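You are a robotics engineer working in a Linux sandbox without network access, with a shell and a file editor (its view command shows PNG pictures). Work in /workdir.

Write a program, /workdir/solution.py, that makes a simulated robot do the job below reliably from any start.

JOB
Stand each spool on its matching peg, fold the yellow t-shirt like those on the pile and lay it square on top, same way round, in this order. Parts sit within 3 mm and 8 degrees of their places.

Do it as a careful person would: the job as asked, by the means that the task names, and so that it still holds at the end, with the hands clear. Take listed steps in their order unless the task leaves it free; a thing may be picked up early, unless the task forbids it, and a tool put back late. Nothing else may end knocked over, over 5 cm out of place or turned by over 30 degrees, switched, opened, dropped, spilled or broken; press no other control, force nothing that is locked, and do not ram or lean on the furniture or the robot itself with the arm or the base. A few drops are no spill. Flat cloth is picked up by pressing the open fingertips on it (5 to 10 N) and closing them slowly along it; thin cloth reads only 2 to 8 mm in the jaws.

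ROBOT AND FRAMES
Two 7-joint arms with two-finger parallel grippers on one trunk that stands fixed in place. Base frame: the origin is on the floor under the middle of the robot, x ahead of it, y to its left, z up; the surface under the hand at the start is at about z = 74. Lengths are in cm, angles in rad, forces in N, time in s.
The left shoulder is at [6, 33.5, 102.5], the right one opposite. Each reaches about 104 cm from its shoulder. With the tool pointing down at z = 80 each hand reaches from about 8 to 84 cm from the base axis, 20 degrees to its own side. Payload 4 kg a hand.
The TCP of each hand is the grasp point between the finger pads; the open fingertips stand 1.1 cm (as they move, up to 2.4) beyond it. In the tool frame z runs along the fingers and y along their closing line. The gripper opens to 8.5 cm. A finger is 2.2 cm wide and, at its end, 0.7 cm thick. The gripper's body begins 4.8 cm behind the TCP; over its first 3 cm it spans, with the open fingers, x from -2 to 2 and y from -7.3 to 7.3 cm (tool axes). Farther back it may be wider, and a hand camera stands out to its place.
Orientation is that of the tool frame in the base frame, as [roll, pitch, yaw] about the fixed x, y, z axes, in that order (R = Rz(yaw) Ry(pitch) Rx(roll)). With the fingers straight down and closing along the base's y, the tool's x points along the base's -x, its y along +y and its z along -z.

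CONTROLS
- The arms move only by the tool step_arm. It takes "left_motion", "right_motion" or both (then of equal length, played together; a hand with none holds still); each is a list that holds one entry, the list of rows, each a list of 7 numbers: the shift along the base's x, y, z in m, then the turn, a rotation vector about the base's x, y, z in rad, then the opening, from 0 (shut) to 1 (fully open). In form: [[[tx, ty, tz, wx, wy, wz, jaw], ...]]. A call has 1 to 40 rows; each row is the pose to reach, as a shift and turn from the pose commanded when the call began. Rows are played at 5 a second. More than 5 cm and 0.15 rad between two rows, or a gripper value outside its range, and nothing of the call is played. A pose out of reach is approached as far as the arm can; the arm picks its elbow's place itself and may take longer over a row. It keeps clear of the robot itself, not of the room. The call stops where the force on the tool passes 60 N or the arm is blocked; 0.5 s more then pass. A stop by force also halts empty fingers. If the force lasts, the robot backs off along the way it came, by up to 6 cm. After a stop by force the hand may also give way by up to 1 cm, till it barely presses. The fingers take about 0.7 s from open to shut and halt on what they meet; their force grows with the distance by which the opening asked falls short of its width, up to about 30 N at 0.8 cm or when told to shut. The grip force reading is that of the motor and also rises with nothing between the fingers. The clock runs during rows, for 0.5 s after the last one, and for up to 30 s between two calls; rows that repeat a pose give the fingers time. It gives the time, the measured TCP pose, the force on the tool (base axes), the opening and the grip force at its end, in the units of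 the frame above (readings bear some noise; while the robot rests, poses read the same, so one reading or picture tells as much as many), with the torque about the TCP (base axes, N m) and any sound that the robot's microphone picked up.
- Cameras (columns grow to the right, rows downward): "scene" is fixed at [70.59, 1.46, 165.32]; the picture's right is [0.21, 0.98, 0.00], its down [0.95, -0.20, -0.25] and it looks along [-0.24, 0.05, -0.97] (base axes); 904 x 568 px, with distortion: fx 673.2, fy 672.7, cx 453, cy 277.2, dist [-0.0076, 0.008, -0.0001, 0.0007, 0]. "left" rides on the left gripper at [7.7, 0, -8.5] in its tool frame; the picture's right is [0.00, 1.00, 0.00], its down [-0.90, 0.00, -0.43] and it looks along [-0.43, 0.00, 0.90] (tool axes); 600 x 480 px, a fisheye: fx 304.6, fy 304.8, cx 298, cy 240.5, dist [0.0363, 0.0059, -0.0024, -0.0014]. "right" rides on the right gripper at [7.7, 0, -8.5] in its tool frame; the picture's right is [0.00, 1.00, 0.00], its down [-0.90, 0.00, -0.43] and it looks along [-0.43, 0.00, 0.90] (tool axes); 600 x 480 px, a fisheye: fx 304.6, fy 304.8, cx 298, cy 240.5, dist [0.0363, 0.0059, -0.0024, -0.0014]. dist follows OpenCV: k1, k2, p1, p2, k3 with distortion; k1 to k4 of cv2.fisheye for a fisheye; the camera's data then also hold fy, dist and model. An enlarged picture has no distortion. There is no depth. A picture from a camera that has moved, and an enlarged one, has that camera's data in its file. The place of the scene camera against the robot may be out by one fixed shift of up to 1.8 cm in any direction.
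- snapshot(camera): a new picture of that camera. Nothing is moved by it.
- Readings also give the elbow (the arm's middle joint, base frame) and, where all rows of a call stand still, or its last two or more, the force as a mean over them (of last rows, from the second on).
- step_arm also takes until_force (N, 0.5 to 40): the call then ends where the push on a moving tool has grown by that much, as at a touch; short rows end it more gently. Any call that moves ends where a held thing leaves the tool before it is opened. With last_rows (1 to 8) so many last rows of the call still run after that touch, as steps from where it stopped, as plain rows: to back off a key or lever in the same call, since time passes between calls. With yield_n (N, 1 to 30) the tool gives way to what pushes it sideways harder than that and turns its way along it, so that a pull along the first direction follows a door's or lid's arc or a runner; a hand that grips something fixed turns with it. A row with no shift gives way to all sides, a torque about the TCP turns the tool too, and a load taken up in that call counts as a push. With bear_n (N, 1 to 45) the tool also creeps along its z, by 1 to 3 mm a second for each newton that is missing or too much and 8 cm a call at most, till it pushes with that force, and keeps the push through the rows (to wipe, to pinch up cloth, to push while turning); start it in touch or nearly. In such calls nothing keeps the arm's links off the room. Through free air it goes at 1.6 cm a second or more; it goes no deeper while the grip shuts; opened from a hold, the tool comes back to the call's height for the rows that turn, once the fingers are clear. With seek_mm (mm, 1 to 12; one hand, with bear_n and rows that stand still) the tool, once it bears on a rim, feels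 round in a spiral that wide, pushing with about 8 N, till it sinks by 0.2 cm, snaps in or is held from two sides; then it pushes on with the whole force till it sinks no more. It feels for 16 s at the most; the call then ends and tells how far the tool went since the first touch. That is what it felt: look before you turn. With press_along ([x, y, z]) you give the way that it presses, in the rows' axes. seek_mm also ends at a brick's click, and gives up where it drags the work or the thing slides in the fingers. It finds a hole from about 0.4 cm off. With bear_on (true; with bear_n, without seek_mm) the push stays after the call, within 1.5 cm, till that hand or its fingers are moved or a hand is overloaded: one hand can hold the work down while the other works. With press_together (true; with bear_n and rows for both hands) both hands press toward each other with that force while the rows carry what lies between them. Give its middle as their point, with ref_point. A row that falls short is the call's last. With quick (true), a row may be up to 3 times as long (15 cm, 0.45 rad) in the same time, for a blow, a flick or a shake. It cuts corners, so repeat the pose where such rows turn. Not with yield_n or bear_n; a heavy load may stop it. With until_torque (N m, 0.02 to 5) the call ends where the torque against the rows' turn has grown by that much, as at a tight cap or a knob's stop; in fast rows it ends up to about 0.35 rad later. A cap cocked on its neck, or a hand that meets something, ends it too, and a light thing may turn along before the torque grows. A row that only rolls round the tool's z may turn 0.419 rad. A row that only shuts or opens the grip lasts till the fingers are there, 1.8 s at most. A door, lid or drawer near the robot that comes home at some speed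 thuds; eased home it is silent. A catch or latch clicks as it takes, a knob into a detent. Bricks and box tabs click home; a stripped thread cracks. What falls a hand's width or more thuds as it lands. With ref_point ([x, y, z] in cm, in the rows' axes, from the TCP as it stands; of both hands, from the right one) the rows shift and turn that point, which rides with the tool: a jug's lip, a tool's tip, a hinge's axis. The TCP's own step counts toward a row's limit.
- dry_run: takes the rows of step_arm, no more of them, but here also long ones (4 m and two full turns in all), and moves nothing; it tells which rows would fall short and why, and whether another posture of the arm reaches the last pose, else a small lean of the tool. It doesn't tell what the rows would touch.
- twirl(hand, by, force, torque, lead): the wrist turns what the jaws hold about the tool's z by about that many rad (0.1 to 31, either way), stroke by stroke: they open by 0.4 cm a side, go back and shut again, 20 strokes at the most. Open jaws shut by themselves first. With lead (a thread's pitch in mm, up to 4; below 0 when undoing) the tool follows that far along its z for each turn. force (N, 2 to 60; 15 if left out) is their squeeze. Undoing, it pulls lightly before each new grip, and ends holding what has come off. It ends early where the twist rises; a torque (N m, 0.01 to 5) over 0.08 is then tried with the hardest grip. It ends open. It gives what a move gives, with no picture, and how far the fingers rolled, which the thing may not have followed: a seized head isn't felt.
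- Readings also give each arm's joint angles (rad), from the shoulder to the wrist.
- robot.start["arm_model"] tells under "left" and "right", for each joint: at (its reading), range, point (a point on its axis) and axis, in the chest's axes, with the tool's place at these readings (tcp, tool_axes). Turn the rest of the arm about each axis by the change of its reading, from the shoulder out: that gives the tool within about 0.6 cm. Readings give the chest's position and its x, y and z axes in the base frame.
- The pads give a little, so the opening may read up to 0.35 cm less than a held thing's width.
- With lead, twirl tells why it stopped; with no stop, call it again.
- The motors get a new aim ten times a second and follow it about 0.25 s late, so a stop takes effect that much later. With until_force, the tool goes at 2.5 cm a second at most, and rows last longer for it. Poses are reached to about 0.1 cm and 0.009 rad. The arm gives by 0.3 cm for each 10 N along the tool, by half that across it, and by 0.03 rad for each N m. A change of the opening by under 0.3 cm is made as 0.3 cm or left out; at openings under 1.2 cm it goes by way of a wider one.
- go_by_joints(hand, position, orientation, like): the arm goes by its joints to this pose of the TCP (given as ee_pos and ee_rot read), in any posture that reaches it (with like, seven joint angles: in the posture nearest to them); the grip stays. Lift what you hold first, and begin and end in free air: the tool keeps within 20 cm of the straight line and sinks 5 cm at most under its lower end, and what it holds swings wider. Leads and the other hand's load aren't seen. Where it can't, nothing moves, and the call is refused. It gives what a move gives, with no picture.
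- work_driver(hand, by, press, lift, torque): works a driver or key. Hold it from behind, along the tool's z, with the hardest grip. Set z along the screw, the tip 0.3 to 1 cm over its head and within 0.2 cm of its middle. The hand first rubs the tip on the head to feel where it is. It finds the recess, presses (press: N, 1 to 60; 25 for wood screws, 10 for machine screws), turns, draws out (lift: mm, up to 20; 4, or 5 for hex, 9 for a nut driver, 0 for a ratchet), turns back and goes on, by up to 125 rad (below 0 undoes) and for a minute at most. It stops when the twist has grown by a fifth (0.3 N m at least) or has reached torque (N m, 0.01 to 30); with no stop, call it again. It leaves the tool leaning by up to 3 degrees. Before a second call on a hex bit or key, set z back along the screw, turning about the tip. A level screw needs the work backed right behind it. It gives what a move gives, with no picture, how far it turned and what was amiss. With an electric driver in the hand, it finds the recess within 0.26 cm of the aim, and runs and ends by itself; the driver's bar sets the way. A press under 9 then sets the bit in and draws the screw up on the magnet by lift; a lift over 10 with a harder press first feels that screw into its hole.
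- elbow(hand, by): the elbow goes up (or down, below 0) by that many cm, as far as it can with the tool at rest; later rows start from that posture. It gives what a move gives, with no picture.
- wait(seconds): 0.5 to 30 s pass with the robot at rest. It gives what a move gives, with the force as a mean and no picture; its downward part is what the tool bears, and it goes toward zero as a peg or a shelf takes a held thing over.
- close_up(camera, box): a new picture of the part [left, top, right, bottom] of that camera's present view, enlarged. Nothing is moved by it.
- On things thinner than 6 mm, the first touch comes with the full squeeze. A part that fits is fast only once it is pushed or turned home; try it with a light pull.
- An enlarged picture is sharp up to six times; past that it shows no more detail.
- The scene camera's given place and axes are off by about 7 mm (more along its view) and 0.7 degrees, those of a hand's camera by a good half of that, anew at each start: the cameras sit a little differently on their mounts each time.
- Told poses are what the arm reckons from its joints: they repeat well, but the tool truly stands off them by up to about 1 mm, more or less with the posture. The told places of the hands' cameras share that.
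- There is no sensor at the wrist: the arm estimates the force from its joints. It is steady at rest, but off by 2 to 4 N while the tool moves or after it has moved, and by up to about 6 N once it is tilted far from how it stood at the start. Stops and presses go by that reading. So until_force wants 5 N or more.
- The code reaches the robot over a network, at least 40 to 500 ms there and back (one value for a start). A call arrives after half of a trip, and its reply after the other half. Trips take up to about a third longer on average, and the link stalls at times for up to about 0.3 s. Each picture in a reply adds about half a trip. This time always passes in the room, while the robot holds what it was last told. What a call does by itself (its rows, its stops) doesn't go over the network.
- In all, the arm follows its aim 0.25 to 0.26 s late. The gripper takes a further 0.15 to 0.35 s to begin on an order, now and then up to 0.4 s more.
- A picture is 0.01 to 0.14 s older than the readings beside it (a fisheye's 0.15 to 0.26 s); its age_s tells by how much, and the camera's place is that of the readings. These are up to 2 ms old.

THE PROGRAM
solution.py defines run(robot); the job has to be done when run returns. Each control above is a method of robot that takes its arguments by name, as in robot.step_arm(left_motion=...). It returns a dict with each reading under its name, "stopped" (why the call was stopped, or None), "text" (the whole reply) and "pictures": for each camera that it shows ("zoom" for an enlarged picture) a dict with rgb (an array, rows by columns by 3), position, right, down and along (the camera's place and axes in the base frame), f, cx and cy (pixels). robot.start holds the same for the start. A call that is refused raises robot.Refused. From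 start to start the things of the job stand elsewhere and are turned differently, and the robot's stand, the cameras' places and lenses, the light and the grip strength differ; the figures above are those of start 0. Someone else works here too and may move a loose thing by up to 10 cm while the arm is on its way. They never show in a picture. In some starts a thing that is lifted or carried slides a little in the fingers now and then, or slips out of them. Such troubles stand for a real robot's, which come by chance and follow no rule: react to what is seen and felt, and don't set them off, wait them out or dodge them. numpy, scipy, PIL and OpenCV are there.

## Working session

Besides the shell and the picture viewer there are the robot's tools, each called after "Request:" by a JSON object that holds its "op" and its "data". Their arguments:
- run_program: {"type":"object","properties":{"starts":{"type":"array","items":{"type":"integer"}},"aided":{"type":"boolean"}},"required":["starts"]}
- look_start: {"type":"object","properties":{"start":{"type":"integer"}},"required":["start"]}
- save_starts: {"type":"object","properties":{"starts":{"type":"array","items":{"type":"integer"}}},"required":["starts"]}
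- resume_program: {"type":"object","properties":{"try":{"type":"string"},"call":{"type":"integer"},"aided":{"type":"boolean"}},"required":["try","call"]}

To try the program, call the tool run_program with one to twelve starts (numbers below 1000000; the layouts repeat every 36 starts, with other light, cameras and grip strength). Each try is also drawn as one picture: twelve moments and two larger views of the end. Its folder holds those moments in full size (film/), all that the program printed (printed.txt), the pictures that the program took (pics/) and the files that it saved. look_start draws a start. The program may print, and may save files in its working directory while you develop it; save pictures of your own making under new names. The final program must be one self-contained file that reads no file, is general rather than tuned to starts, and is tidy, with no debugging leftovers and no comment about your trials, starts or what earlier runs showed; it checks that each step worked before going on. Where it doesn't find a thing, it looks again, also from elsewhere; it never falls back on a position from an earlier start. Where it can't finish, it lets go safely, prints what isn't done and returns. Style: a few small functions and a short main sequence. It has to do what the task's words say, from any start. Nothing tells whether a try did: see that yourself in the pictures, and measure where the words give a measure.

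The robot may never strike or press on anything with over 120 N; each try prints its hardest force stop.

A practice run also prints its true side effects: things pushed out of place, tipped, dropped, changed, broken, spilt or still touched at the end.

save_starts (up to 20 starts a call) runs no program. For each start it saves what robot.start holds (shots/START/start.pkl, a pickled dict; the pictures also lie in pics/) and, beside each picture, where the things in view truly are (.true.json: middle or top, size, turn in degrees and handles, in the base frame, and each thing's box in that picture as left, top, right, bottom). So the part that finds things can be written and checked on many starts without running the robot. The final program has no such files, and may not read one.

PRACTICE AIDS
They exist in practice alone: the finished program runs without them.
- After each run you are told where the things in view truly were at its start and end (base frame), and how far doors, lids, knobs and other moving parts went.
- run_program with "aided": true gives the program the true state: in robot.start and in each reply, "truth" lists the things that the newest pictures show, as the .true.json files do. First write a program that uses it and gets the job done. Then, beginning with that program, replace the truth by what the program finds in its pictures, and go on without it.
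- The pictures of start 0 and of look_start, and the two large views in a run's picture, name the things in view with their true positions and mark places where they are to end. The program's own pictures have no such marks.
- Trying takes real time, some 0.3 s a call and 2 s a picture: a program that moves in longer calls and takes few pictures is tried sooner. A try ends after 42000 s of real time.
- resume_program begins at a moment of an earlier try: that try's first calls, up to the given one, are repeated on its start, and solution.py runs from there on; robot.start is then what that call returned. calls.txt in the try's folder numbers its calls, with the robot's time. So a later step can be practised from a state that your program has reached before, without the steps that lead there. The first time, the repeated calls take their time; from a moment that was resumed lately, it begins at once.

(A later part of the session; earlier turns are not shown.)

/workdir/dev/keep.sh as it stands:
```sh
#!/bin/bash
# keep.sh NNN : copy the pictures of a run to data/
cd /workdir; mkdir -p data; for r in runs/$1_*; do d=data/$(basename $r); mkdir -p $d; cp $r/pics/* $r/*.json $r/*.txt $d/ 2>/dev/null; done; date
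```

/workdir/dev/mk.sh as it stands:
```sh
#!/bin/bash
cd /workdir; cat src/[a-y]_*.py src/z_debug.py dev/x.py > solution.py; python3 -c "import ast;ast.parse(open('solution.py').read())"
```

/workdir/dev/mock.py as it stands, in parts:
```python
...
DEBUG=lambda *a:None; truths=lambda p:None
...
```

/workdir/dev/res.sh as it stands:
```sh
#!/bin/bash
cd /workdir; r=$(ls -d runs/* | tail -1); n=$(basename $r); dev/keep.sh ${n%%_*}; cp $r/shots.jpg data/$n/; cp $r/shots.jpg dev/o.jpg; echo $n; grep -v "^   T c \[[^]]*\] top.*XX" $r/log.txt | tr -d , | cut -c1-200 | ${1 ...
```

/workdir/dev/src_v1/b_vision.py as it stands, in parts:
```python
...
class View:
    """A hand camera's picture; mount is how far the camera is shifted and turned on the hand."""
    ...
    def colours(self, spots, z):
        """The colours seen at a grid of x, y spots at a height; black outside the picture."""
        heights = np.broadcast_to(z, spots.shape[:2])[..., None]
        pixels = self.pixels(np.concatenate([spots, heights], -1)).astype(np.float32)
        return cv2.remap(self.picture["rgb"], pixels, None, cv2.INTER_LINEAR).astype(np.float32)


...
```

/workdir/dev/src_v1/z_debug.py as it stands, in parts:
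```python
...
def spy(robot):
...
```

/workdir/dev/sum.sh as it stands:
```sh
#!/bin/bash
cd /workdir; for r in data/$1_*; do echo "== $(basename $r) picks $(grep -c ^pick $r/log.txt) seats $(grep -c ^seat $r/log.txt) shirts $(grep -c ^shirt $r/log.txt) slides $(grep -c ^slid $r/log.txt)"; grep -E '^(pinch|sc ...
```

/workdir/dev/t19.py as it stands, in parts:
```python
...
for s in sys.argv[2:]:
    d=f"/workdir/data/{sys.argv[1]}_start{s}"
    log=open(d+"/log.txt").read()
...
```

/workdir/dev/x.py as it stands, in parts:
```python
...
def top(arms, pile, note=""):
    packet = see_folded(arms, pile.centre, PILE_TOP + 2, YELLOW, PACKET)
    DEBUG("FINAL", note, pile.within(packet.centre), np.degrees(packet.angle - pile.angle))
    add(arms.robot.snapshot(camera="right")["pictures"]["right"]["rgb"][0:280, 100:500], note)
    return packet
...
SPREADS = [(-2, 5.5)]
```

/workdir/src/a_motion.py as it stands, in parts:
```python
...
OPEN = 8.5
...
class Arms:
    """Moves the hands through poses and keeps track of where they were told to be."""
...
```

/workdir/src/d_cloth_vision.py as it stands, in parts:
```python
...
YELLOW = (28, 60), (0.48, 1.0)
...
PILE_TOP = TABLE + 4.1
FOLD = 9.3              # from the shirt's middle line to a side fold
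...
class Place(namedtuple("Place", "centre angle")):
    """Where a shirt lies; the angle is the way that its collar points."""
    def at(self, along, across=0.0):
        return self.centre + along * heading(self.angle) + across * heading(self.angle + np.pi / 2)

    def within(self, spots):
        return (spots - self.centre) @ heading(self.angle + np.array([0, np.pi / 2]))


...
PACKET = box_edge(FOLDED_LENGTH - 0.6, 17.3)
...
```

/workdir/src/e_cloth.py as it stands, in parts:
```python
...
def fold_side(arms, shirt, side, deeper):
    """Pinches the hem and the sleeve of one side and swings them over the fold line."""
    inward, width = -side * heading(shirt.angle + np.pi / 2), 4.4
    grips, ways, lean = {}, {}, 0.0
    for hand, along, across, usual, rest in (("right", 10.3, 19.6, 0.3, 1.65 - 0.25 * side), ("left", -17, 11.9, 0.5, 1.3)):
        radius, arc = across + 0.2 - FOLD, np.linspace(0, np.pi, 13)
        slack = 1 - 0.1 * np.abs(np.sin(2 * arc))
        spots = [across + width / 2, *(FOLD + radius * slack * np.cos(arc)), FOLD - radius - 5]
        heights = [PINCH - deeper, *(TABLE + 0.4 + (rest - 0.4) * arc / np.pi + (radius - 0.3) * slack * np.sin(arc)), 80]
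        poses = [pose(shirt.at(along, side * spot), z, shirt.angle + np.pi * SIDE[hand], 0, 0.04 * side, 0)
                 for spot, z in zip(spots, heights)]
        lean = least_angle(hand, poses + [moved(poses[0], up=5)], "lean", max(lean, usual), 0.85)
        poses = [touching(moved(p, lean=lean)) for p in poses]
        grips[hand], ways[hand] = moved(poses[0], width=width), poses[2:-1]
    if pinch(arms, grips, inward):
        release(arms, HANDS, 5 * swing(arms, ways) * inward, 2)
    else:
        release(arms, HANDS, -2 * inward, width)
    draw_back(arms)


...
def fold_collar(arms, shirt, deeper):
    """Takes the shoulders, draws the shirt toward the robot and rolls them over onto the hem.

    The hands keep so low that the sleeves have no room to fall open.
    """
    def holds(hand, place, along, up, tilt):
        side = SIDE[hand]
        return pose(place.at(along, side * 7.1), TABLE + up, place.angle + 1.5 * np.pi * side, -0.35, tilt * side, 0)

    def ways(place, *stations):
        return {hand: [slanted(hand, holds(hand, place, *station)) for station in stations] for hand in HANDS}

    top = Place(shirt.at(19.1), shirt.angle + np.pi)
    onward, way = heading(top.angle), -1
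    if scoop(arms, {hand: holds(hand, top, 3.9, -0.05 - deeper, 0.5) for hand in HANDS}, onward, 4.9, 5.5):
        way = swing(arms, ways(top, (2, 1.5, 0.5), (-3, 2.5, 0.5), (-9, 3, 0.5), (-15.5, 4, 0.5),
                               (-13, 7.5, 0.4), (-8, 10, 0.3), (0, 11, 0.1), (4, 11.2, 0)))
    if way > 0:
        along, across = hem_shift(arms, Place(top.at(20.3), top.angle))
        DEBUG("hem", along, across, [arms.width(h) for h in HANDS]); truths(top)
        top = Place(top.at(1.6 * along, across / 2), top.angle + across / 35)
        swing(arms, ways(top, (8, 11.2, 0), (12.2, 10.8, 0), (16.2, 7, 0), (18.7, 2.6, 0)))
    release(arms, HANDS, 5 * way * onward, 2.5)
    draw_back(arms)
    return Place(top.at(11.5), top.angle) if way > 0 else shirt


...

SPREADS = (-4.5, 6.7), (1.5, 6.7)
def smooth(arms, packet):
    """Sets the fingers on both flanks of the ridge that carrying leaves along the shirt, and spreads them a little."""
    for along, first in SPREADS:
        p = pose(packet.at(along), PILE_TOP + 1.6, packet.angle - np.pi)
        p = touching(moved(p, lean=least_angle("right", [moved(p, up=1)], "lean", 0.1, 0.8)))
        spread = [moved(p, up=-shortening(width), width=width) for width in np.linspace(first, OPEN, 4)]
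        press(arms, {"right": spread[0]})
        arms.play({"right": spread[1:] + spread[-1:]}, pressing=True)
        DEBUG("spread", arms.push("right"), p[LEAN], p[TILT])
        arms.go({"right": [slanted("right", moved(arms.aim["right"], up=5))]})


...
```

View /workdir/dev/o.jpg

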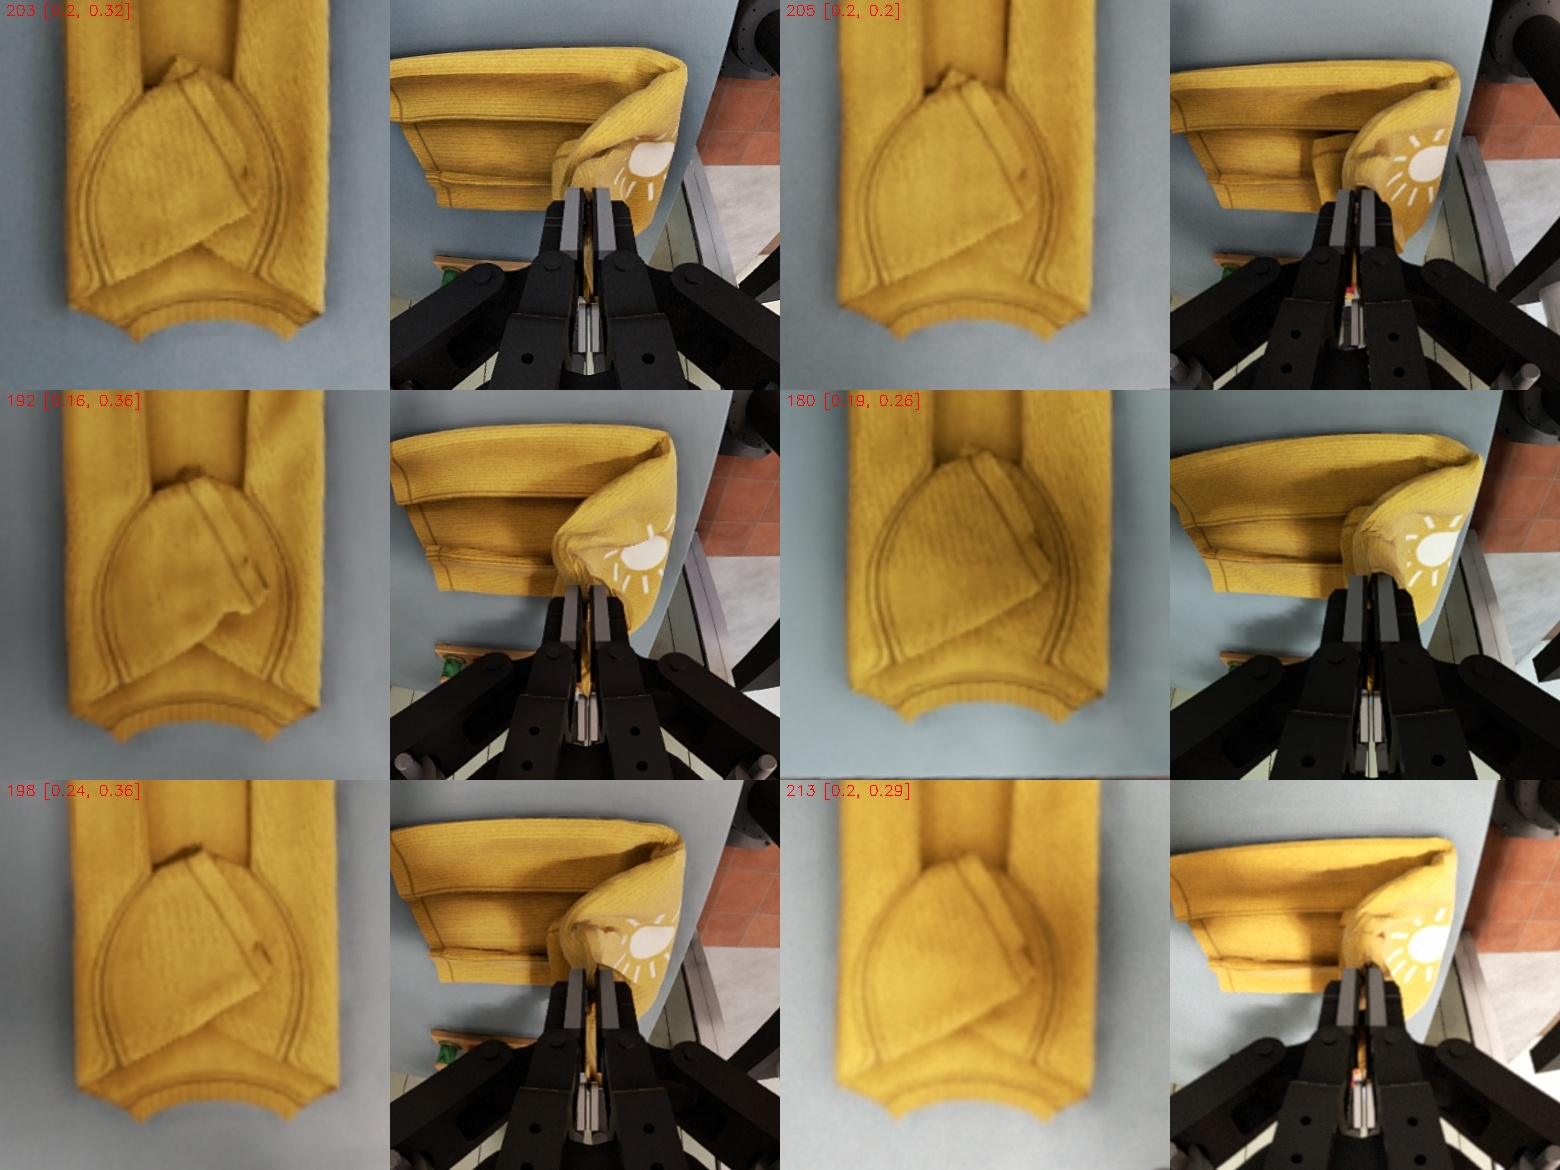

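```bash
cd /workdir; cat > dev/e.py <<'E'
from dev.sub import sub
sub('e_cloth.py','''    for hand, along, across, usual, rest in (("right", 10.3, 19.6, 0.3, 1.65 - 0.25 * side), ("left", -17, 11.9, 0.5, 1.3)):
        radius, arc = across + 0.2 - FOLD, np.linspace(0, np.pi, 13)
''','''    sleeve = "right", 10.3, 19.6, FOLD + 0.3 * (1 + side), 1.65 - 0.25 * side, 0.3
    for hand, along, across, fold, rest, usual in (sleeve, ("left", -17, 11.9, FOLD, 1.3, 0.5)):
        radius, arc = across + 0.2 - fold, np.linspace(0, np.pi, 13)
''')
sub('e_cloth.py','*(FOLD + radius * slack * np.cos(arc)), FOLD - radius - 5]','*(fold + radius * slack * np.cos(arc)), fold - radius - 5]')
sub('e_cloth.py','side * 7.1','side * 7.3')
sub('e_cloth.py','top = Place(top.at(1.6 * along, across / 2), top.angle + across / 35)','top = Place(top.at(1.6 * along), top.angle + across / 18)')
sub('e_cloth.py','''SPREADS = (-4.5, 6.7), (1.5, 6.7)
''','')
sub('e_cloth.py','for along, first in SPREADS:','for along in (-4.5, 1.5):')
sub('e_cloth.py','np.linspace(first, OPEN, 4)','np.linspace(6.5, OPEN, 4)')
E
dev/py dev/e.py; dev/py dev/mock.py | grep -v '{}$' | cut -c1-260; cat > dev/x_full.py <<'E'

SHOTS = []
def shot(arms, box=(130, 0, 470, 280)):
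    im = arms.robot.snapshot(camera="right")["pictures"]["right"]["rgb"][box[1]:box[3], box[0]:box[2], ::-1]
    SHOTS.append(cv2.resize(im, (340, 280))); cv2.imwrite("shots.jpg", np.hstack(SHOTS))
_see = see_folded
def see_folded(arms, near, z, colour, edge):
    place = _see(arms, near, z, colour, edge)
    if colour is YELLOW:
        v = View(LASTPIC[0], arms.mount["right"])
        steps = np.arange(-130, 130) / 10
        ref = PILE[0] if z > 79 else place
        im = np.ascontiguousarray(np.uint8(v.colours(ref.at(-steps[:, None, None], -steps[:, None]), z))[..., ::-1])
        if z > 79: cv2.rectangle(im, (40, 31), (220, 229), (255, 0, 0), 1)
        SHOTS.append(im); cv2.imwrite("shots.jpg", np.hstack(SHOTS))
    return place
LASTPIC, PILE = [None], [None]
_look = Arms.look
def look(self, *a):
    v = _look(self, *a); LASTPIC[0] = v.picture; return v
Arms.look = look
_smooth = smooth
def smooth(arms, pile):
    PILE[0] = pile
    packet = see_folded(arms, pile.centre, PILE_TOP + 2, YELLOW, PACKET)
    DEBUG("LANDED", pile.within(packet.centre), np.degrees(packet.angle - pile.angle))
    _smooth(arms, pile)
_run = run
def run(robot):
    spy(robot); _run(robot)
E
cat > dev/shots.py <<'E'
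# first packet picture, last but one, last
import sys,glob,cv2,numpy as np
out=[]
pick=[int(v) for v in (sys.argv[2] if len(sys.argv)>2 else "0,-2,-1").split(",")]
for d in sorted(glob.glob("/workdir/data/"+sys.argv[1])):
    im=cv2.imread(d+"/shots.jpg")
    if im is None: continue
    T=np.split(im,im.shape[1]//260,1)
    a=np.hstack([T[max(k,-len(T))] for k in pick]); cv2.putText(a,d.split("start")[-1],(5,18),0,.6,(0,0,255),2); out.append(a)
per=6//len(pick)
while len(out)%per: out.append(out[0]*0)
cv2.imwrite("/workdir/dev/o.jpg",np.vstack([np.hstack(out[i:i+per]) for i in range(0,len(out),per)]))
E
sed -i 's/\$r\/\*.txt/$r\/*.txt $r\/shots.jpg/' dev/keep.sh; sed -i 's/|spread|FINAL/|LANDED|FINAL/; s/|right|drawn/|right/' dev/sum.sh; cp dev/x_full.py dev/x.py; dev/mk.sh
```

```text
15 (47.0, -30.0, 66.7, -67.9, -23.0) 176s [[0.3, 0.5], [0.3, 0.5], [[-0.35, -0.35], [0.5, -0.5]], 0.8, [[-0.04], [0.61]]] {'r fold_collar/fold_collar/scoop/press': 27.5}
25 (47.0, -30.0, 63.7, -66.8, -14.0) 176s [[0.3, 0.5], [0.3, 0.5], [[-0.35, -0.35], [0.5, -0.5]], 0.65, [[0.0], [0.55]]] {'r fold_collar/fold_collar/scoop/press': 27.5}
```

Request:
{"op": "run_program", "data": {"starts": [239,216,234,231,235,241,228,229,249,221,226,246], "aided": true}}

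```text
start 239: the program ran to its end; ended at 431 s after 189 calls; force stops 0; side effects: none; picture: runs/052_start239/film.png
truly, at the start (base frame, cm): red spool middle [58.6, -4.7, 76.0], turned 122.0 degrees; white spool middle [55.9, 5.2, 76.0], turned -102.0 degrees; blue spool middle [60.1, 21.8, 76.0], turned -160.0 degrees; orange spool middle [71.5, 3.4, 76.0], turned -176.0 degrees; green spool middle [62.5, 1.6, 76.0], turned 98.0 degrees; yellow t-shirt middle [72.5, -25.0, 74.2], its own corners (two of the hem, then the upper outer ends) [[52.0, -40.0, 74.2], [52.0, -9.9, 74.3], [82.6, -1.9, 74.3], [82.6, -48.0, 74.3]], the middle of its top edge [90.5, -25.0, 74.2], 100% lying open; spool holder middle [69.0, 14.5, 76.3], turned 0.0 degrees
truly, at the end (base frame, cm): red spool middle [59.6, 14.5, 77.6], turned 158.0 degrees; white spool middle [64.2, 14.5, 77.6], turned -72.0 degrees; blue spool middle [68.8, 14.5, 77.6], turned -125.0 degrees; orange spool middle [73.4, 14.5, 77.6], turned -145.0 degrees; green spool middle [78.1, 14.5, 77.6], turned 127.0 degrees; yellow t-shirt middle [75.0, -62.1, 79.3], its own corners (two of the hem, then the upper outer ends) [[79.6, -53.0, 79.1], [84.8, -60.2, 79.0], [74.4, -57.5, 79.3], [76.0, -60.6, 78.5]], the middle of its top edge [82.4, -57.3, 78.7], 28% lying open; spool holder middle [68.9, 14.5, 76.3], turned 0.0 degrees
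Done: the spools are on their pegs and the folded shirt is on the pile.

start 216: the program ran to its end; ended at 391 s after 178 calls; force stops 0; side effects: none; picture: runs/052_start216/film.png
truly, at the start (base frame, cm): red spool middle [53.3, 16.1, 76.0], turned 106.0 degrees; white spool middle [67.8, 3.0, 76.0], turned -94.0 degrees; blue spool middle [76.2, 17.1, 76.0], turned -178.0 degrees; orange spool middle [67.3, 8.1, 76.0], turned -53.0 degrees; green spool middle [58.4, 5.4, 76.0], turned -78.0 degrees; yellow t-shirt middle [72.5, -15.0, 74.2], its own corners (two of the hem, then the upper outer ends) [[52.0, -30.0, 74.2], [52.0, 0.1, 74.3], [82.6, 8.1, 74.3], [82.6, -38.0, 74.3]], the middle of its top edge [90.5, -15.0, 74.2], 100% lying open; spool holder middle [69.0, 24.5, 76.3], turned 0.0 degrees
truly, at the end (base frame, cm): red spool middle [59.8, 24.5, 77.6], turned 126.0 degrees; white spool middle [64.5, 24.6, 77.6], turned -73.0 degrees; blue spool middle [69.0, 24.5, 77.6], turned -130.0 degrees; orange spool middle [73.7, 24.6, 77.6], turned 1.0 degrees; green spool middle [78.3, 24.6, 77.6], turned -49.0 degrees; yellow t-shirt middle [72.5, -51.2, 79.2], its own corners (two of the hem, then the upper outer ends) [[81.2, -46.6, 79.0], [82.3, -53.2, 79.1], [73.4, -47.0, 79.9], [75.3, -54.5, 78.9]], the middle of its top edge [81.0, -50.4, 78.6], 28% lying open; spool holder middle [69.0, 24.6, 76.3], turned 0.0 degrees; folded green t-shirt middle [72.7, -51.3, 77.0], turned -85.0 degrees
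Done: the spools are on their pegs and the folded shirt is on the pile.

start 234: the program ran to its end; ended at 411 s after 190 calls; force stops 0; side effects: none; picture: runs/052_start234/film.png
truly, at the start (base frame, cm): red spool middle [70.9, 13.1, 76.0], turned 32.0 degrees; white spool middle [68.8, 3.4, 76.0], turned 9.0 degrees; blue spool middle [59.9, 10.3, 76.0], turned -2.0 degrees; orange spool middle [49.7, -1.5, 76.0], turned -46.0 degrees; green spool middle [49.6, 13.4, 76.0], turned 98.0 degrees; yellow t-shirt middle [67.5, -20.0, 74.2], its own corners (two of the hem, then the upper outer ends) [[47.0, -35.1, 74.2], [47.0, -4.9, 74.3], [77.6, 3.0, 74.3], [77.6, -43.0, 74.3]], the middle of its top edge [85.5, -20.0, 74.2], 100% lying open; spool holder middle [64.0, 19.5, 76.3], turned 0.0 degrees
truly, at the end (base frame, cm): red spool middle [55.0, 19.7, 77.6], turned 100.0 degrees; white spool middle [59.5, 19.7, 77.6], turned 35.0 degrees; blue spool middle [64.1, 19.7, 77.6], turned 22.0 degrees; orange spool middle [68.7, 19.7, 77.6], turned -7.0 degrees; green spool middle [73.4, 19.7, 77.6], turned 123.0 degrees; yellow t-shirt middle [71.6, -57.1, 79.2], its own corners (two of the hem, then the upper outer ends) [[80.3, -52.5, 79.0], [82.0, -60.8, 79.2], [73.9, -53.4, 79.6], [74.2, -59.5, 78.6]], the middle of its top edge [80.2, -56.9, 78.7], 28% lying open; spool holder middle [64.1, 19.6, 76.3], turned 0.0 degrees
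Done: the spools are on their pegs and the folded shirt is on the pile.

start 231: the program ran to its end; ended at 383 s after 186 calls; force stops 0; side effects: none; picture: runs/052_start231/film.png
truly, at the start (base frame, cm): red spool middle [61.1, -9.2, 76.0], turned -167.0 degrees; white spool middle [69.3, 0.3, 76.0], turned 157.0 degrees; blue spool middle [46.9, 4.2, 76.0], turned -39.0 degrees; orange spool middle [49.3, -9.5, 76.0], turned 2.0 degrees; green spool middle [61.2, -3.0, 76.0], turned -85.0 degrees; yellow t-shirt middle [67.5, -30.0, 74.2], its own corners (two of the hem, then the upper outer ends) [[47.0, -45.1, 74.2], [47.0, -14.9, 74.3], [77.6, -7.0, 74.3], [77.6, -53.0, 74.3]], the middle of its top edge [85.5, -30.0, 74.2], 100% lying open; spool holder middle [64.0, 9.5, 76.3], turned 0.0 degrees
truly, at the end (base frame, cm): red spool middle [54.9, 9.5, 77.6], turned -129.0 degrees; white spool middle [59.4, 9.5, 77.6], turned -180.0 degrees; blue spool middle [64.1, 9.4, 77.6], turned 0.0 degrees; orange spool middle [68.7, 9.4, 77.6], turned 45.0 degrees; green spool middle [73.2, 9.4, 77.6], turned -52.0 degrees; yellow t-shirt middle [66.6, -67.8, 79.3], its own corners (two of the hem, then the upper outer ends) [[77.3, -67.0, 79.0], [73.9, -75.0, 79.0], [70.3, -65.3, 79.7], [68.0, -70.1, 78.6]], the middle of its top edge [74.8, -70.7, 78.6], 29% lying open; spool holder middle [64.0, 9.4, 76.3], turned 0.0 degrees
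Done: the spools are on their pegs and the folded shirt is on the pile.

start 235: the program ran to its end; ended at 448 s after 186 calls; force stops 0; side effects: none; picture: runs/052_start235/film.png
truly, at the start (base frame, cm): red spool middle [67.6, 2.4, 76.0], turned 133.0 degrees; white spool middle [52.8, 0.8, 76.0], turned -108.0 degrees; blue spool middle [58.1, -5.1, 76.0], turned -179.0 degrees; orange spool middle [61.0, 3.3, 76.0], turned -137.0 degrees; green spool middle [50.9, 8.6, 76.0], turned 91.0 degrees; yellow t-shirt middle [67.5, -25.0, 74.2], its own corners (two of the hem, then the upper outer ends) [[47.0, -40.0, 74.2], [47.0, -9.9, 74.3], [77.6, -1.9, 74.3], [77.6, -48.0, 74.3]], the middle of its top edge [85.5, -25.0, 74.2], 100% lying open; spool holder middle [64.0, 14.5, 76.3], turned 0.0 degrees; folded green t-shirt middle [68.9, -61.5, 77.0], turned -113.0 degrees; folded blue t-shirt middle [69.1, -61.3, 75.0], turned -116.0 degrees
truly, at the end (base frame, cm): red spool middle [54.7, 14.7, 77.6], turned 159.0 degrees; white spool middle [59.2, 14.6, 77.6], turned -73.0 degrees; blue spool middle [63.9, 14.7, 77.6], turned -143.0 degrees; orange spool middle [68.4, 14.5, 77.6], turned -108.0 degrees; green spool middle [73.1, 14.6, 77.6], turned 85.0 degrees; yellow t-shirt middle [68.7, -61.3, 79.3], its own corners (two of the hem, then the upper outer ends) [[78.6, -61.4, 79.1], [75.6, -68.0, 78.9], [73.0, -59.1, 79.5], [69.1, -65.1, 78.6]], the middle of its top edge [77.0, -64.7, 78.8], 27% lying open; spool holder middle [63.9, 14.6, 76.3], turned 0.0 degrees
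Done: the spools are on their pegs and the folded shirt is on the pile.

start 241: the program ran to its end; ended at 432 s after 186 calls; force stops 0; side effects: none; picture: runs/052_start241/film.png
truly, at the start (base frame, cm): red spool middle [49.3, 3.2, 76.0], turned -29.0 degrees; white spool middle [52.7, 16.3, 76.0], turned -103.0 degrees; blue spool middle [53.1, -4.5, 76.0], turned 25.0 degrees; orange spool middle [61.3, 0.7, 76.0], turned 83.0 degrees; green spool middle [47.1, -12.1, 76.0], turned 5.0 degrees; yellow t-shirt middle [67.5, -30.0, 74.2], its own corners (two of the hem, then the upper outer ends) [[47.0, -45.0, 74.2], [47.0, -14.9, 74.3], [77.6, -6.9, 74.3], [77.6, -53.0, 74.3]], the middle of its top edge [85.5, -30.0, 74.2], 100% lying open; spool holder middle [64.0, 9.5, 76.3], turned 0.0 degrees
truly, at the end (base frame, cm): red spool middle [55.0, 9.7, 77.6], turned -1.0 degrees; white spool middle [59.5, 9.7, 77.6], turned -82.0 degrees; blue spool middle [64.2, 9.7, 77.6], turned 64.0 degrees; orange spool middle [68.8, 9.6, 77.6], turned 106.0 degrees; green spool middle [73.4, 9.6, 77.6], turned 53.0 degrees; yellow t-shirt middle [63.9, -66.7, 79.2], its own corners (two of the hem, then the upper outer ends) [[73.5, -66.1, 79.0], [71.9, -72.5, 79.6], [67.2, -63.5, 79.5], [66.7, -70.1, 78.7]], the middle of its top edge [72.5, -68.4, 78.7], 29% lying open; spool holder middle [64.1, 9.6, 76.3], turned 0.0 degrees
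Done: the spools are on their pegs and the folded shirt is on the pile.

start 228: the program ran to its end; ended at 442 s after 188 calls; force stops 0; side effects: none; picture: runs/052_start228/film.png
truly, at the start (base frame, cm): red spool middle [46.4, 20.3, 76.0], turned 172.0 degrees; white spool middle [57.9, 1.4, 76.0], turned 90.0 degrees; blue spool middle [66.2, 0.5, 76.0], turned 104.0 degrees; orange spool middle [51.4, 0.3, 76.0], turned 6.0 degrees; green spool middle [65.3, 8.7, 76.0], turned -45.0 degrees; yellow t-shirt middle [67.5, -20.0, 74.2], its own corners (two of the hem, then the upper outer ends) [[47.0, -35.1, 74.2], [47.0, -4.9, 74.3], [77.6, 3.0, 74.3], [77.6, -43.0, 74.3]], the middle of its top edge [85.5, -20.0, 74.2], 100% lying open; spool holder middle [64.0, 19.5, 76.3], turned 0.0 degrees
truly, at the end (base frame, cm): red spool middle [54.8, 19.7, 77.6], turned -170.0 degrees; white spool middle [59.3, 19.7, 77.6], turned 121.0 degrees; blue spool middle [64.0, 19.6, 77.6], turned 132.0 degrees; orange spool middle [68.6, 19.7, 77.6], turned 35.0 degrees; green spool middle [73.2, 19.7, 77.6], turned -23.0 degrees; yellow t-shirt middle [68.5, -57.7, 79.2], its own corners (two of the hem, then the upper outer ends) [[73.0, -48.7, 79.2], [78.0, -53.9, 79.3], [67.3, -53.0, 79.4], [69.1, -56.1, 78.5]], the middle of its top edge [75.6, -52.7, 78.6], 28% lying open; spool holder middle [64.0, 19.6, 76.3], turned 0.0 degrees
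Done: the spools are on their pegs and the folded shirt is on the pile.

start 229: the program ran to its end; ended at 400 s after 189 calls; force stops 0; side effects: none; picture: runs/052_start229/film.png
truly, at the start (base frame, cm): red spool middle [71.8, 12.8, 76.0], turned 162.0 degrees; white spool middle [48.0, 7.2, 76.0], turned -80.0 degrees; blue spool middle [55.8, 2.5, 76.0], turned -124.0 degrees; orange spool middle [73.8, 5.5, 76.0], turned -177.0 degrees; green spool middle [61.9, 0.1, 76.0], turned 66.0 degrees; yellow t-shirt middle [67.5, -20.0, 74.2], its own corners (two of the hem, then the upper outer ends) [[47.0, -35.0, 74.2], [47.0, -4.9, 74.3], [77.6, 3.1, 74.3], [77.6, -43.0, 74.3]], the middle of its top edge [85.5, -20.0, 74.2], 100% lying open; spool holder middle [64.0, 19.5, 76.3], turned 0.0 degrees
truly, at the end (base frame, cm): red spool middle [54.8, 19.7, 77.6], turned -145.0 degrees; white spool middle [59.4, 19.6, 77.6], turned -48.0 degrees; blue spool middle [63.9, 19.6, 77.6], turned -92.0 degrees; orange spool middle [68.5, 19.5, 77.6], turned -154.0 degrees; green spool middle [73.2, 19.4, 77.6], turned 97.0 degrees; yellow t-shirt middle [70.5, -56.7, 79.1], its own corners (two of the hem, then the upper outer ends) [[76.0, -47.6, 79.0], [81.1, -54.4, 79.1], [69.8, -52.7, 79.4], [75.1, -59.5, 79.0]], the middle of its top edge [77.6, -51.5, 78.7], 29% lying open; spool holder middle [64.0, 19.5, 76.3], turned -1.0 degrees
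Done: the spools are on their pegs and the folded shirt is on the pile.

start 249: the program ran to its end; ended at 379 s after 188 calls; force stops 0; side effects: none; picture: runs/052_start249/film.png
truly, at the start (base frame, cm): red spool middle [70.5, 7.7, 76.0], turned -43.0 degrees; white spool middle [60.4, 9.4, 76.0], turned -3.0 degrees; blue spool middle [55.8, 21.7, 76.0], turned -106.0 degrees; orange spool middle [53.8, 8.3, 76.0], turned -97.0 degrees; green spool middle [73.0, 16.3, 76.0], turned -74.0 degrees; yellow t-shirt middle [72.5, -10.0, 74.2], its own corners (two of the hem, then the upper outer ends) [[52.0, -25.0, 74.2], [52.0, 5.1, 74.3], [82.6, 13.1, 74.3], [82.6, -33.0, 74.3]], the middle of its top edge [90.5, -10.0, 74.2], 100% lying open; spool holder middle [69.0, 29.5, 76.3], turned 0.0 degrees
truly, at the end (base frame, cm): red spool middle [59.8, 29.5, 77.6], turned -21.0 degrees; white spool middle [64.4, 29.4, 77.6], turned 21.0 degrees; blue spool middle [69.1, 29.4, 77.6], turned -92.0 degrees; orange spool middle [73.7, 29.4, 77.6], turned -71.0 degrees; green spool middle [78.3, 29.4, 77.6], turned -60.0 degrees; yellow t-shirt middle [73.4, -46.3, 79.2], its own corners (two of the hem, then the upper outer ends) [[82.6, -40.9, 79.1], [82.9, -51.0, 79.1], [76.1, -42.4, 79.3], [76.2, -48.9, 78.6]], the middle of its top edge [82.4, -45.9, 78.8], 28% lying open; spool holder middle [69.1, 29.4, 76.3], turned 0.0 degrees; folded green t-shirt middle [73.5, -46.6, 77.0], turned -90.0 degrees; folded blue t-shirt middle [74.1, -46.1, 75.0], turned -93.0 degrees
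Done: the spools are on their pegs and the folded shirt is on the pile.

start 221: the program ran to its end; ended at 353 s after 170 calls; force stops 0; side effects: none; picture: runs/052_start221/film.png
truly, at the start (base frame, cm): red spool middle [69.6, -1.6, 76.0], turned -23.0 degrees; white spool middle [57.3, 5.1, 76.0], turned 28.0 degrees; blue spool middle [53.0, 15.4, 76.0], turned 49.0 degrees; orange spool middle [56.8, -2.7, 76.0], turned 106.0 degrees; green spool middle [80.6, 8.5, 76.0], turned 164.0 degrees; yellow t-shirt middle [72.5, -25.0, 74.2], its own corners (two of the hem, then the upper outer ends) [[52.0, -40.1, 74.2], [52.0, -9.9, 74.3], [82.6, -2.0, 74.3], [82.6, -48.0, 74.3]], the middle of its top edge [90.5, -25.0, 74.2], 100% lying open; spool holder middle [69.0, 14.5, 76.3], turned 0.0 degrees
truly, at the end (base frame, cm): red spool middle [60.0, 14.7, 77.6], turned 5.0 degrees; white spool middle [64.6, 14.7, 77.6], turned 57.0 degrees; blue spool middle [69.2, 14.6, 77.6], turned 70.0 degrees; orange spool middle [73.8, 14.7, 77.6], turned 142.0 degrees; green spool middle [78.4, 14.7, 77.6], turned -166.0 degrees; yellow t-shirt middle [94.0, -58.7, 75.3], its own corners (two of the hem, then the upper outer ends) [[104.9, -54.7, 75.7], [105.6, -62.2, 75.1], [94.0, -54.9, 75.7], [96.2, -60.6, 74.5]], the middle of its top edge [94.0, -64.2, 76.2], 30% lying open; spool holder middle [69.2, 14.6, 76.3], turned 0.0 degrees
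Not finished: row 13 steps farther than a row can; nothing moved.

start 226: the program ran to its end; ended at 429 s after 187 calls; force stops 0; side effects: none; picture: runs/052_start226/film.png
truly, at the start (base frame, cm): red spool middle [69.7, 11.5, 76.0], turned 160.0 degrees; white spool middle [61.6, 5.4, 76.0], turned 42.0 degrees; blue spool middle [50.9, 3.3, 76.0], turned 75.0 degrees; orange spool middle [48.0, 18.1, 76.0], turned 91.0 degrees; green spool middle [58.6, -0.6, 76.0], turned -64.0 degrees; yellow t-shirt middle [67.5, -20.0, 74.2], its own corners (two of the hem, then the upper outer ends) [[47.0, -35.0, 74.2], [47.0, -4.9, 74.3], [77.6, 3.1, 74.3], [77.6, -43.0, 74.3]], the middle of its top edge [85.5, -20.0, 74.2], 100% lying open; spool holder middle [64.0, 19.5, 76.3], turned 0.0 degrees
truly, at the end (base frame, cm): red spool middle [54.8, 19.5, 77.6], turned 179.0 degrees; white spool middle [59.4, 19.5, 77.6], turned 71.0 degrees; blue spool middle [63.9, 19.6, 77.6], turned 109.0 degrees; orange spool middle [68.6, 19.5, 77.6], turned 109.0 degrees; green spool middle [73.2, 19.6, 77.6], turned -19.0 degrees; yellow t-shirt middle [62.4, -56.2, 79.2], its own corners (two of the hem, then the upper outer ends) [[71.8, -54.0, 79.4], [70.5, -61.9, 79.0], [65.9, -53.1, 79.6], [64.4, -60.4, 78.9]], the middle of its top edge [71.2, -58.1, 78.8], 27% lying open; spool holder middle [64.0, 19.5, 76.3], turned 0.0 degrees; folded green t-shirt middle [62.5, -56.3, 77.0], turned -103.0 degrees; folded blue t-shirt middle [62.9, -55.9, 75.0], turned -106.0 degrees
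Done: the spools are on their pegs and the folded shirt is on the pile.

start 246: the program ran to its end; ended at 406 s after 190 calls; force stops 0; side effects: none; picture: runs/052_start246/film.png
truly, at the start (base frame, cm): red spool middle [76.8, 7.4, 76.0], turned -28.0 degrees; white spool middle [54.2, 4.0, 76.0], turned -72.0 degrees; blue spool middle [66.3, 3.5, 76.0], turned 22.0 degrees; orange spool middle [50.9, 9.6, 76.0], turned -59.0 degrees; green spool middle [69.0, 12.1, 76.0], turned -106.0 degrees; yellow t-shirt middle [67.5, -20.0, 74.2], its own corners (two of the hem, then the upper outer ends) [[47.0, -35.0, 74.2], [47.0, -4.9, 74.3], [77.6, 3.1, 74.3], [77.6, -43.0, 74.3]], the middle of its top edge [85.5, -20.0, 74.2], 100% lying open; spool holder middle [64.0, 19.5, 76.3], turned 0.0 degrees
truly, at the end (base frame, cm): red spool middle [55.1, 19.8, 77.6], turned -2.0 degrees; white spool middle [59.7, 19.9, 77.6], turned -38.0 degrees; blue spool middle [64.3, 19.9, 77.6], turned 47.0 degrees; orange spool middle [68.9, 19.9, 77.6], turned -38.0 degrees; green spool middle [73.5, 19.9, 77.6], turned -71.0 degrees; yellow t-shirt middle [68.0, -57.2, 79.2], its own corners (two of the hem, then the upper outer ends) [[78.8, -55.8, 79.0], [75.3, -64.7, 79.6], [71.1, -54.1, 79.3], [68.0, -60.9, 78.8]], the middle of its top edge [75.7, -61.1, 78.6], 29% lying open; spool holder middle [64.3, 19.8, 76.3], turned 0.0 degrees
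Done: the spools are on their pegs and the folded shirt is on the pile.
```

```bash
cd /workdir; dev/keep.sh 052; dev/sum.sh 052; dev/py dev/shots.py '052_*'
```

```text
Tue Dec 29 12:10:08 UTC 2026
== 052_start216 picks 5 seats 5 shirts 6 slides 1
pinch [0.4 0.4];pinch [0.36 0.4];scoop [0.2 0.16];hem -0.4 0.6 [0.2 0.16];scoop [0.36];LANDED [0.3 0.29] 2.62;FINAL [0.35 0.26] 2.72;
== 052_start221 picks 5 seats 5 shirts 7 slides 1
pinch [0.4 0.44];pinch [0.4 0.36];scoop [0.12 0.29];SWING LOST 7 [0.0 0.29] None;hem 0.7 -4.95 [0.0 0.29];SWING LOST 3 [0.0 0.29] None;
   NOTE 248.1 step_arm left hand out of reach, approached as far as the arm can: row 7 (row 7: the arm would meet the other arm; short by 0.4 cm and 0.0 rad)
   TEXT 
== 052_start226 picks 5 seats 5 shirts 7 slides 1
pinch [0.44 0.4];pinch [0.44 0.4];scoop [0.2 0.32];hem -0.2 0.15 [0.2 0.28];scoop [0.4];LANDED [0.57 0.04] 1.37;FINAL [0.76 0.06] 0.6;
== 052_start228 picks 5 seats 5 shirts 7 slides 1
pinch [0.4 0.4];pinch [0.4 0.35];scoop [0.15 0.28];hem -0.4 0.05 [0.15 0.28];scoop [0.4];LANDED [0.71 0.29] 0.81;FINAL [0.54 0.19] 2.66;
== 052_start229 picks 5 seats 5 shirts 7 slides 1
pinch [0.4 0.4];pinch [0.36 0.36];scoop [0.2 0.2];hem -0.1 0.15 [0.2 0.16];scoop [0.36];LANDED [0.93 0.25] 0.6;FINAL [0.9 0.23] 0.73;
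== 052_start231 picks 5 seats 5 shirts 7 slides 1
pinch [0.41 0.35];pinch [0.41 0.32];scoop [0.2 0.29];hem -1.0 -1.15 [0.2 0.29];scoop [0.35];LANDED [0.49 0.54] 2.4;FINAL [0.74 0.61] 4.18;
== 052_start234 picks 5 seats 5 shirts 7 slides 1
pinch [0.4 0.4];pinch [0.4 0.4];scoop [0.2 0.24];hem -0.7 -0.55 [0.2 0.24];scoop [0.36];LANDED [0.85 0.17] 0.47;FINAL [0.85 0.25] 0.15;
== 052_start235 picks 5 seats 5 shirts 7 slides 1
pinch [0.41 0.41];pinch [0.41 0.41];scoop [0.23 0.2];hem 0.3 -0.95 [0.2 0.2];scoop [0.43];LANDED [0.36 0.24] 0.08;FINAL [0.35 0.31] -0.23;
== 052_start239 picks 5 seats 5 shirts 7 slides 1
pinch [0.32 0.35];pinch [0.41 0.35];scoop [0.2 0.49];hem -0.3 -0.65 [0.2 0.49];scoop [0.41];LANDED [0.5 0.86] 4.07;FINAL [0.53 0.79] 4.9;
   NOTE 260.7 step_arm left hand out of reach, approached as far as the arm can: row 7 (row 7: the arm would meet the other arm; short by 0.5 cm and 0.0 rad)
   TEXT 
== 052_start241 picks 5 seats 5 shirts 7 slides 1
pinch [0.44 0.39];pinch [0.39 0.39];scoop [0.21 0.21];hem -0.6 -0.35 [0.21 0.21];scoop [0.36];LANDED [0.68 0.41] 2.29;FINAL [0.76 0.43] 1.92;
== 052_start246 picks 5 seats 6 shirts 7 slides 1
pinch [0.35 0.35];pinch [0.35 0.2];scoop [0.2 0.2];hem -0.3 1.1 [0.2 0.2];scoop [0.35];LANDED [0.42 0.3] 0.74;FINAL [0.36 0.14] 1.14;
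== 052_start249 picks 5 seats 5 shirts 6 slides 2
pinch [0.41 0.41];pinch [0.44 0.41];scoop [0.22 0.3];hem -0.3 0.3 [0.22 0.22];scoop [0.41];LANDED [0.44 0.3] 2.74;FINAL [0.63 0.27] 3.2;
```

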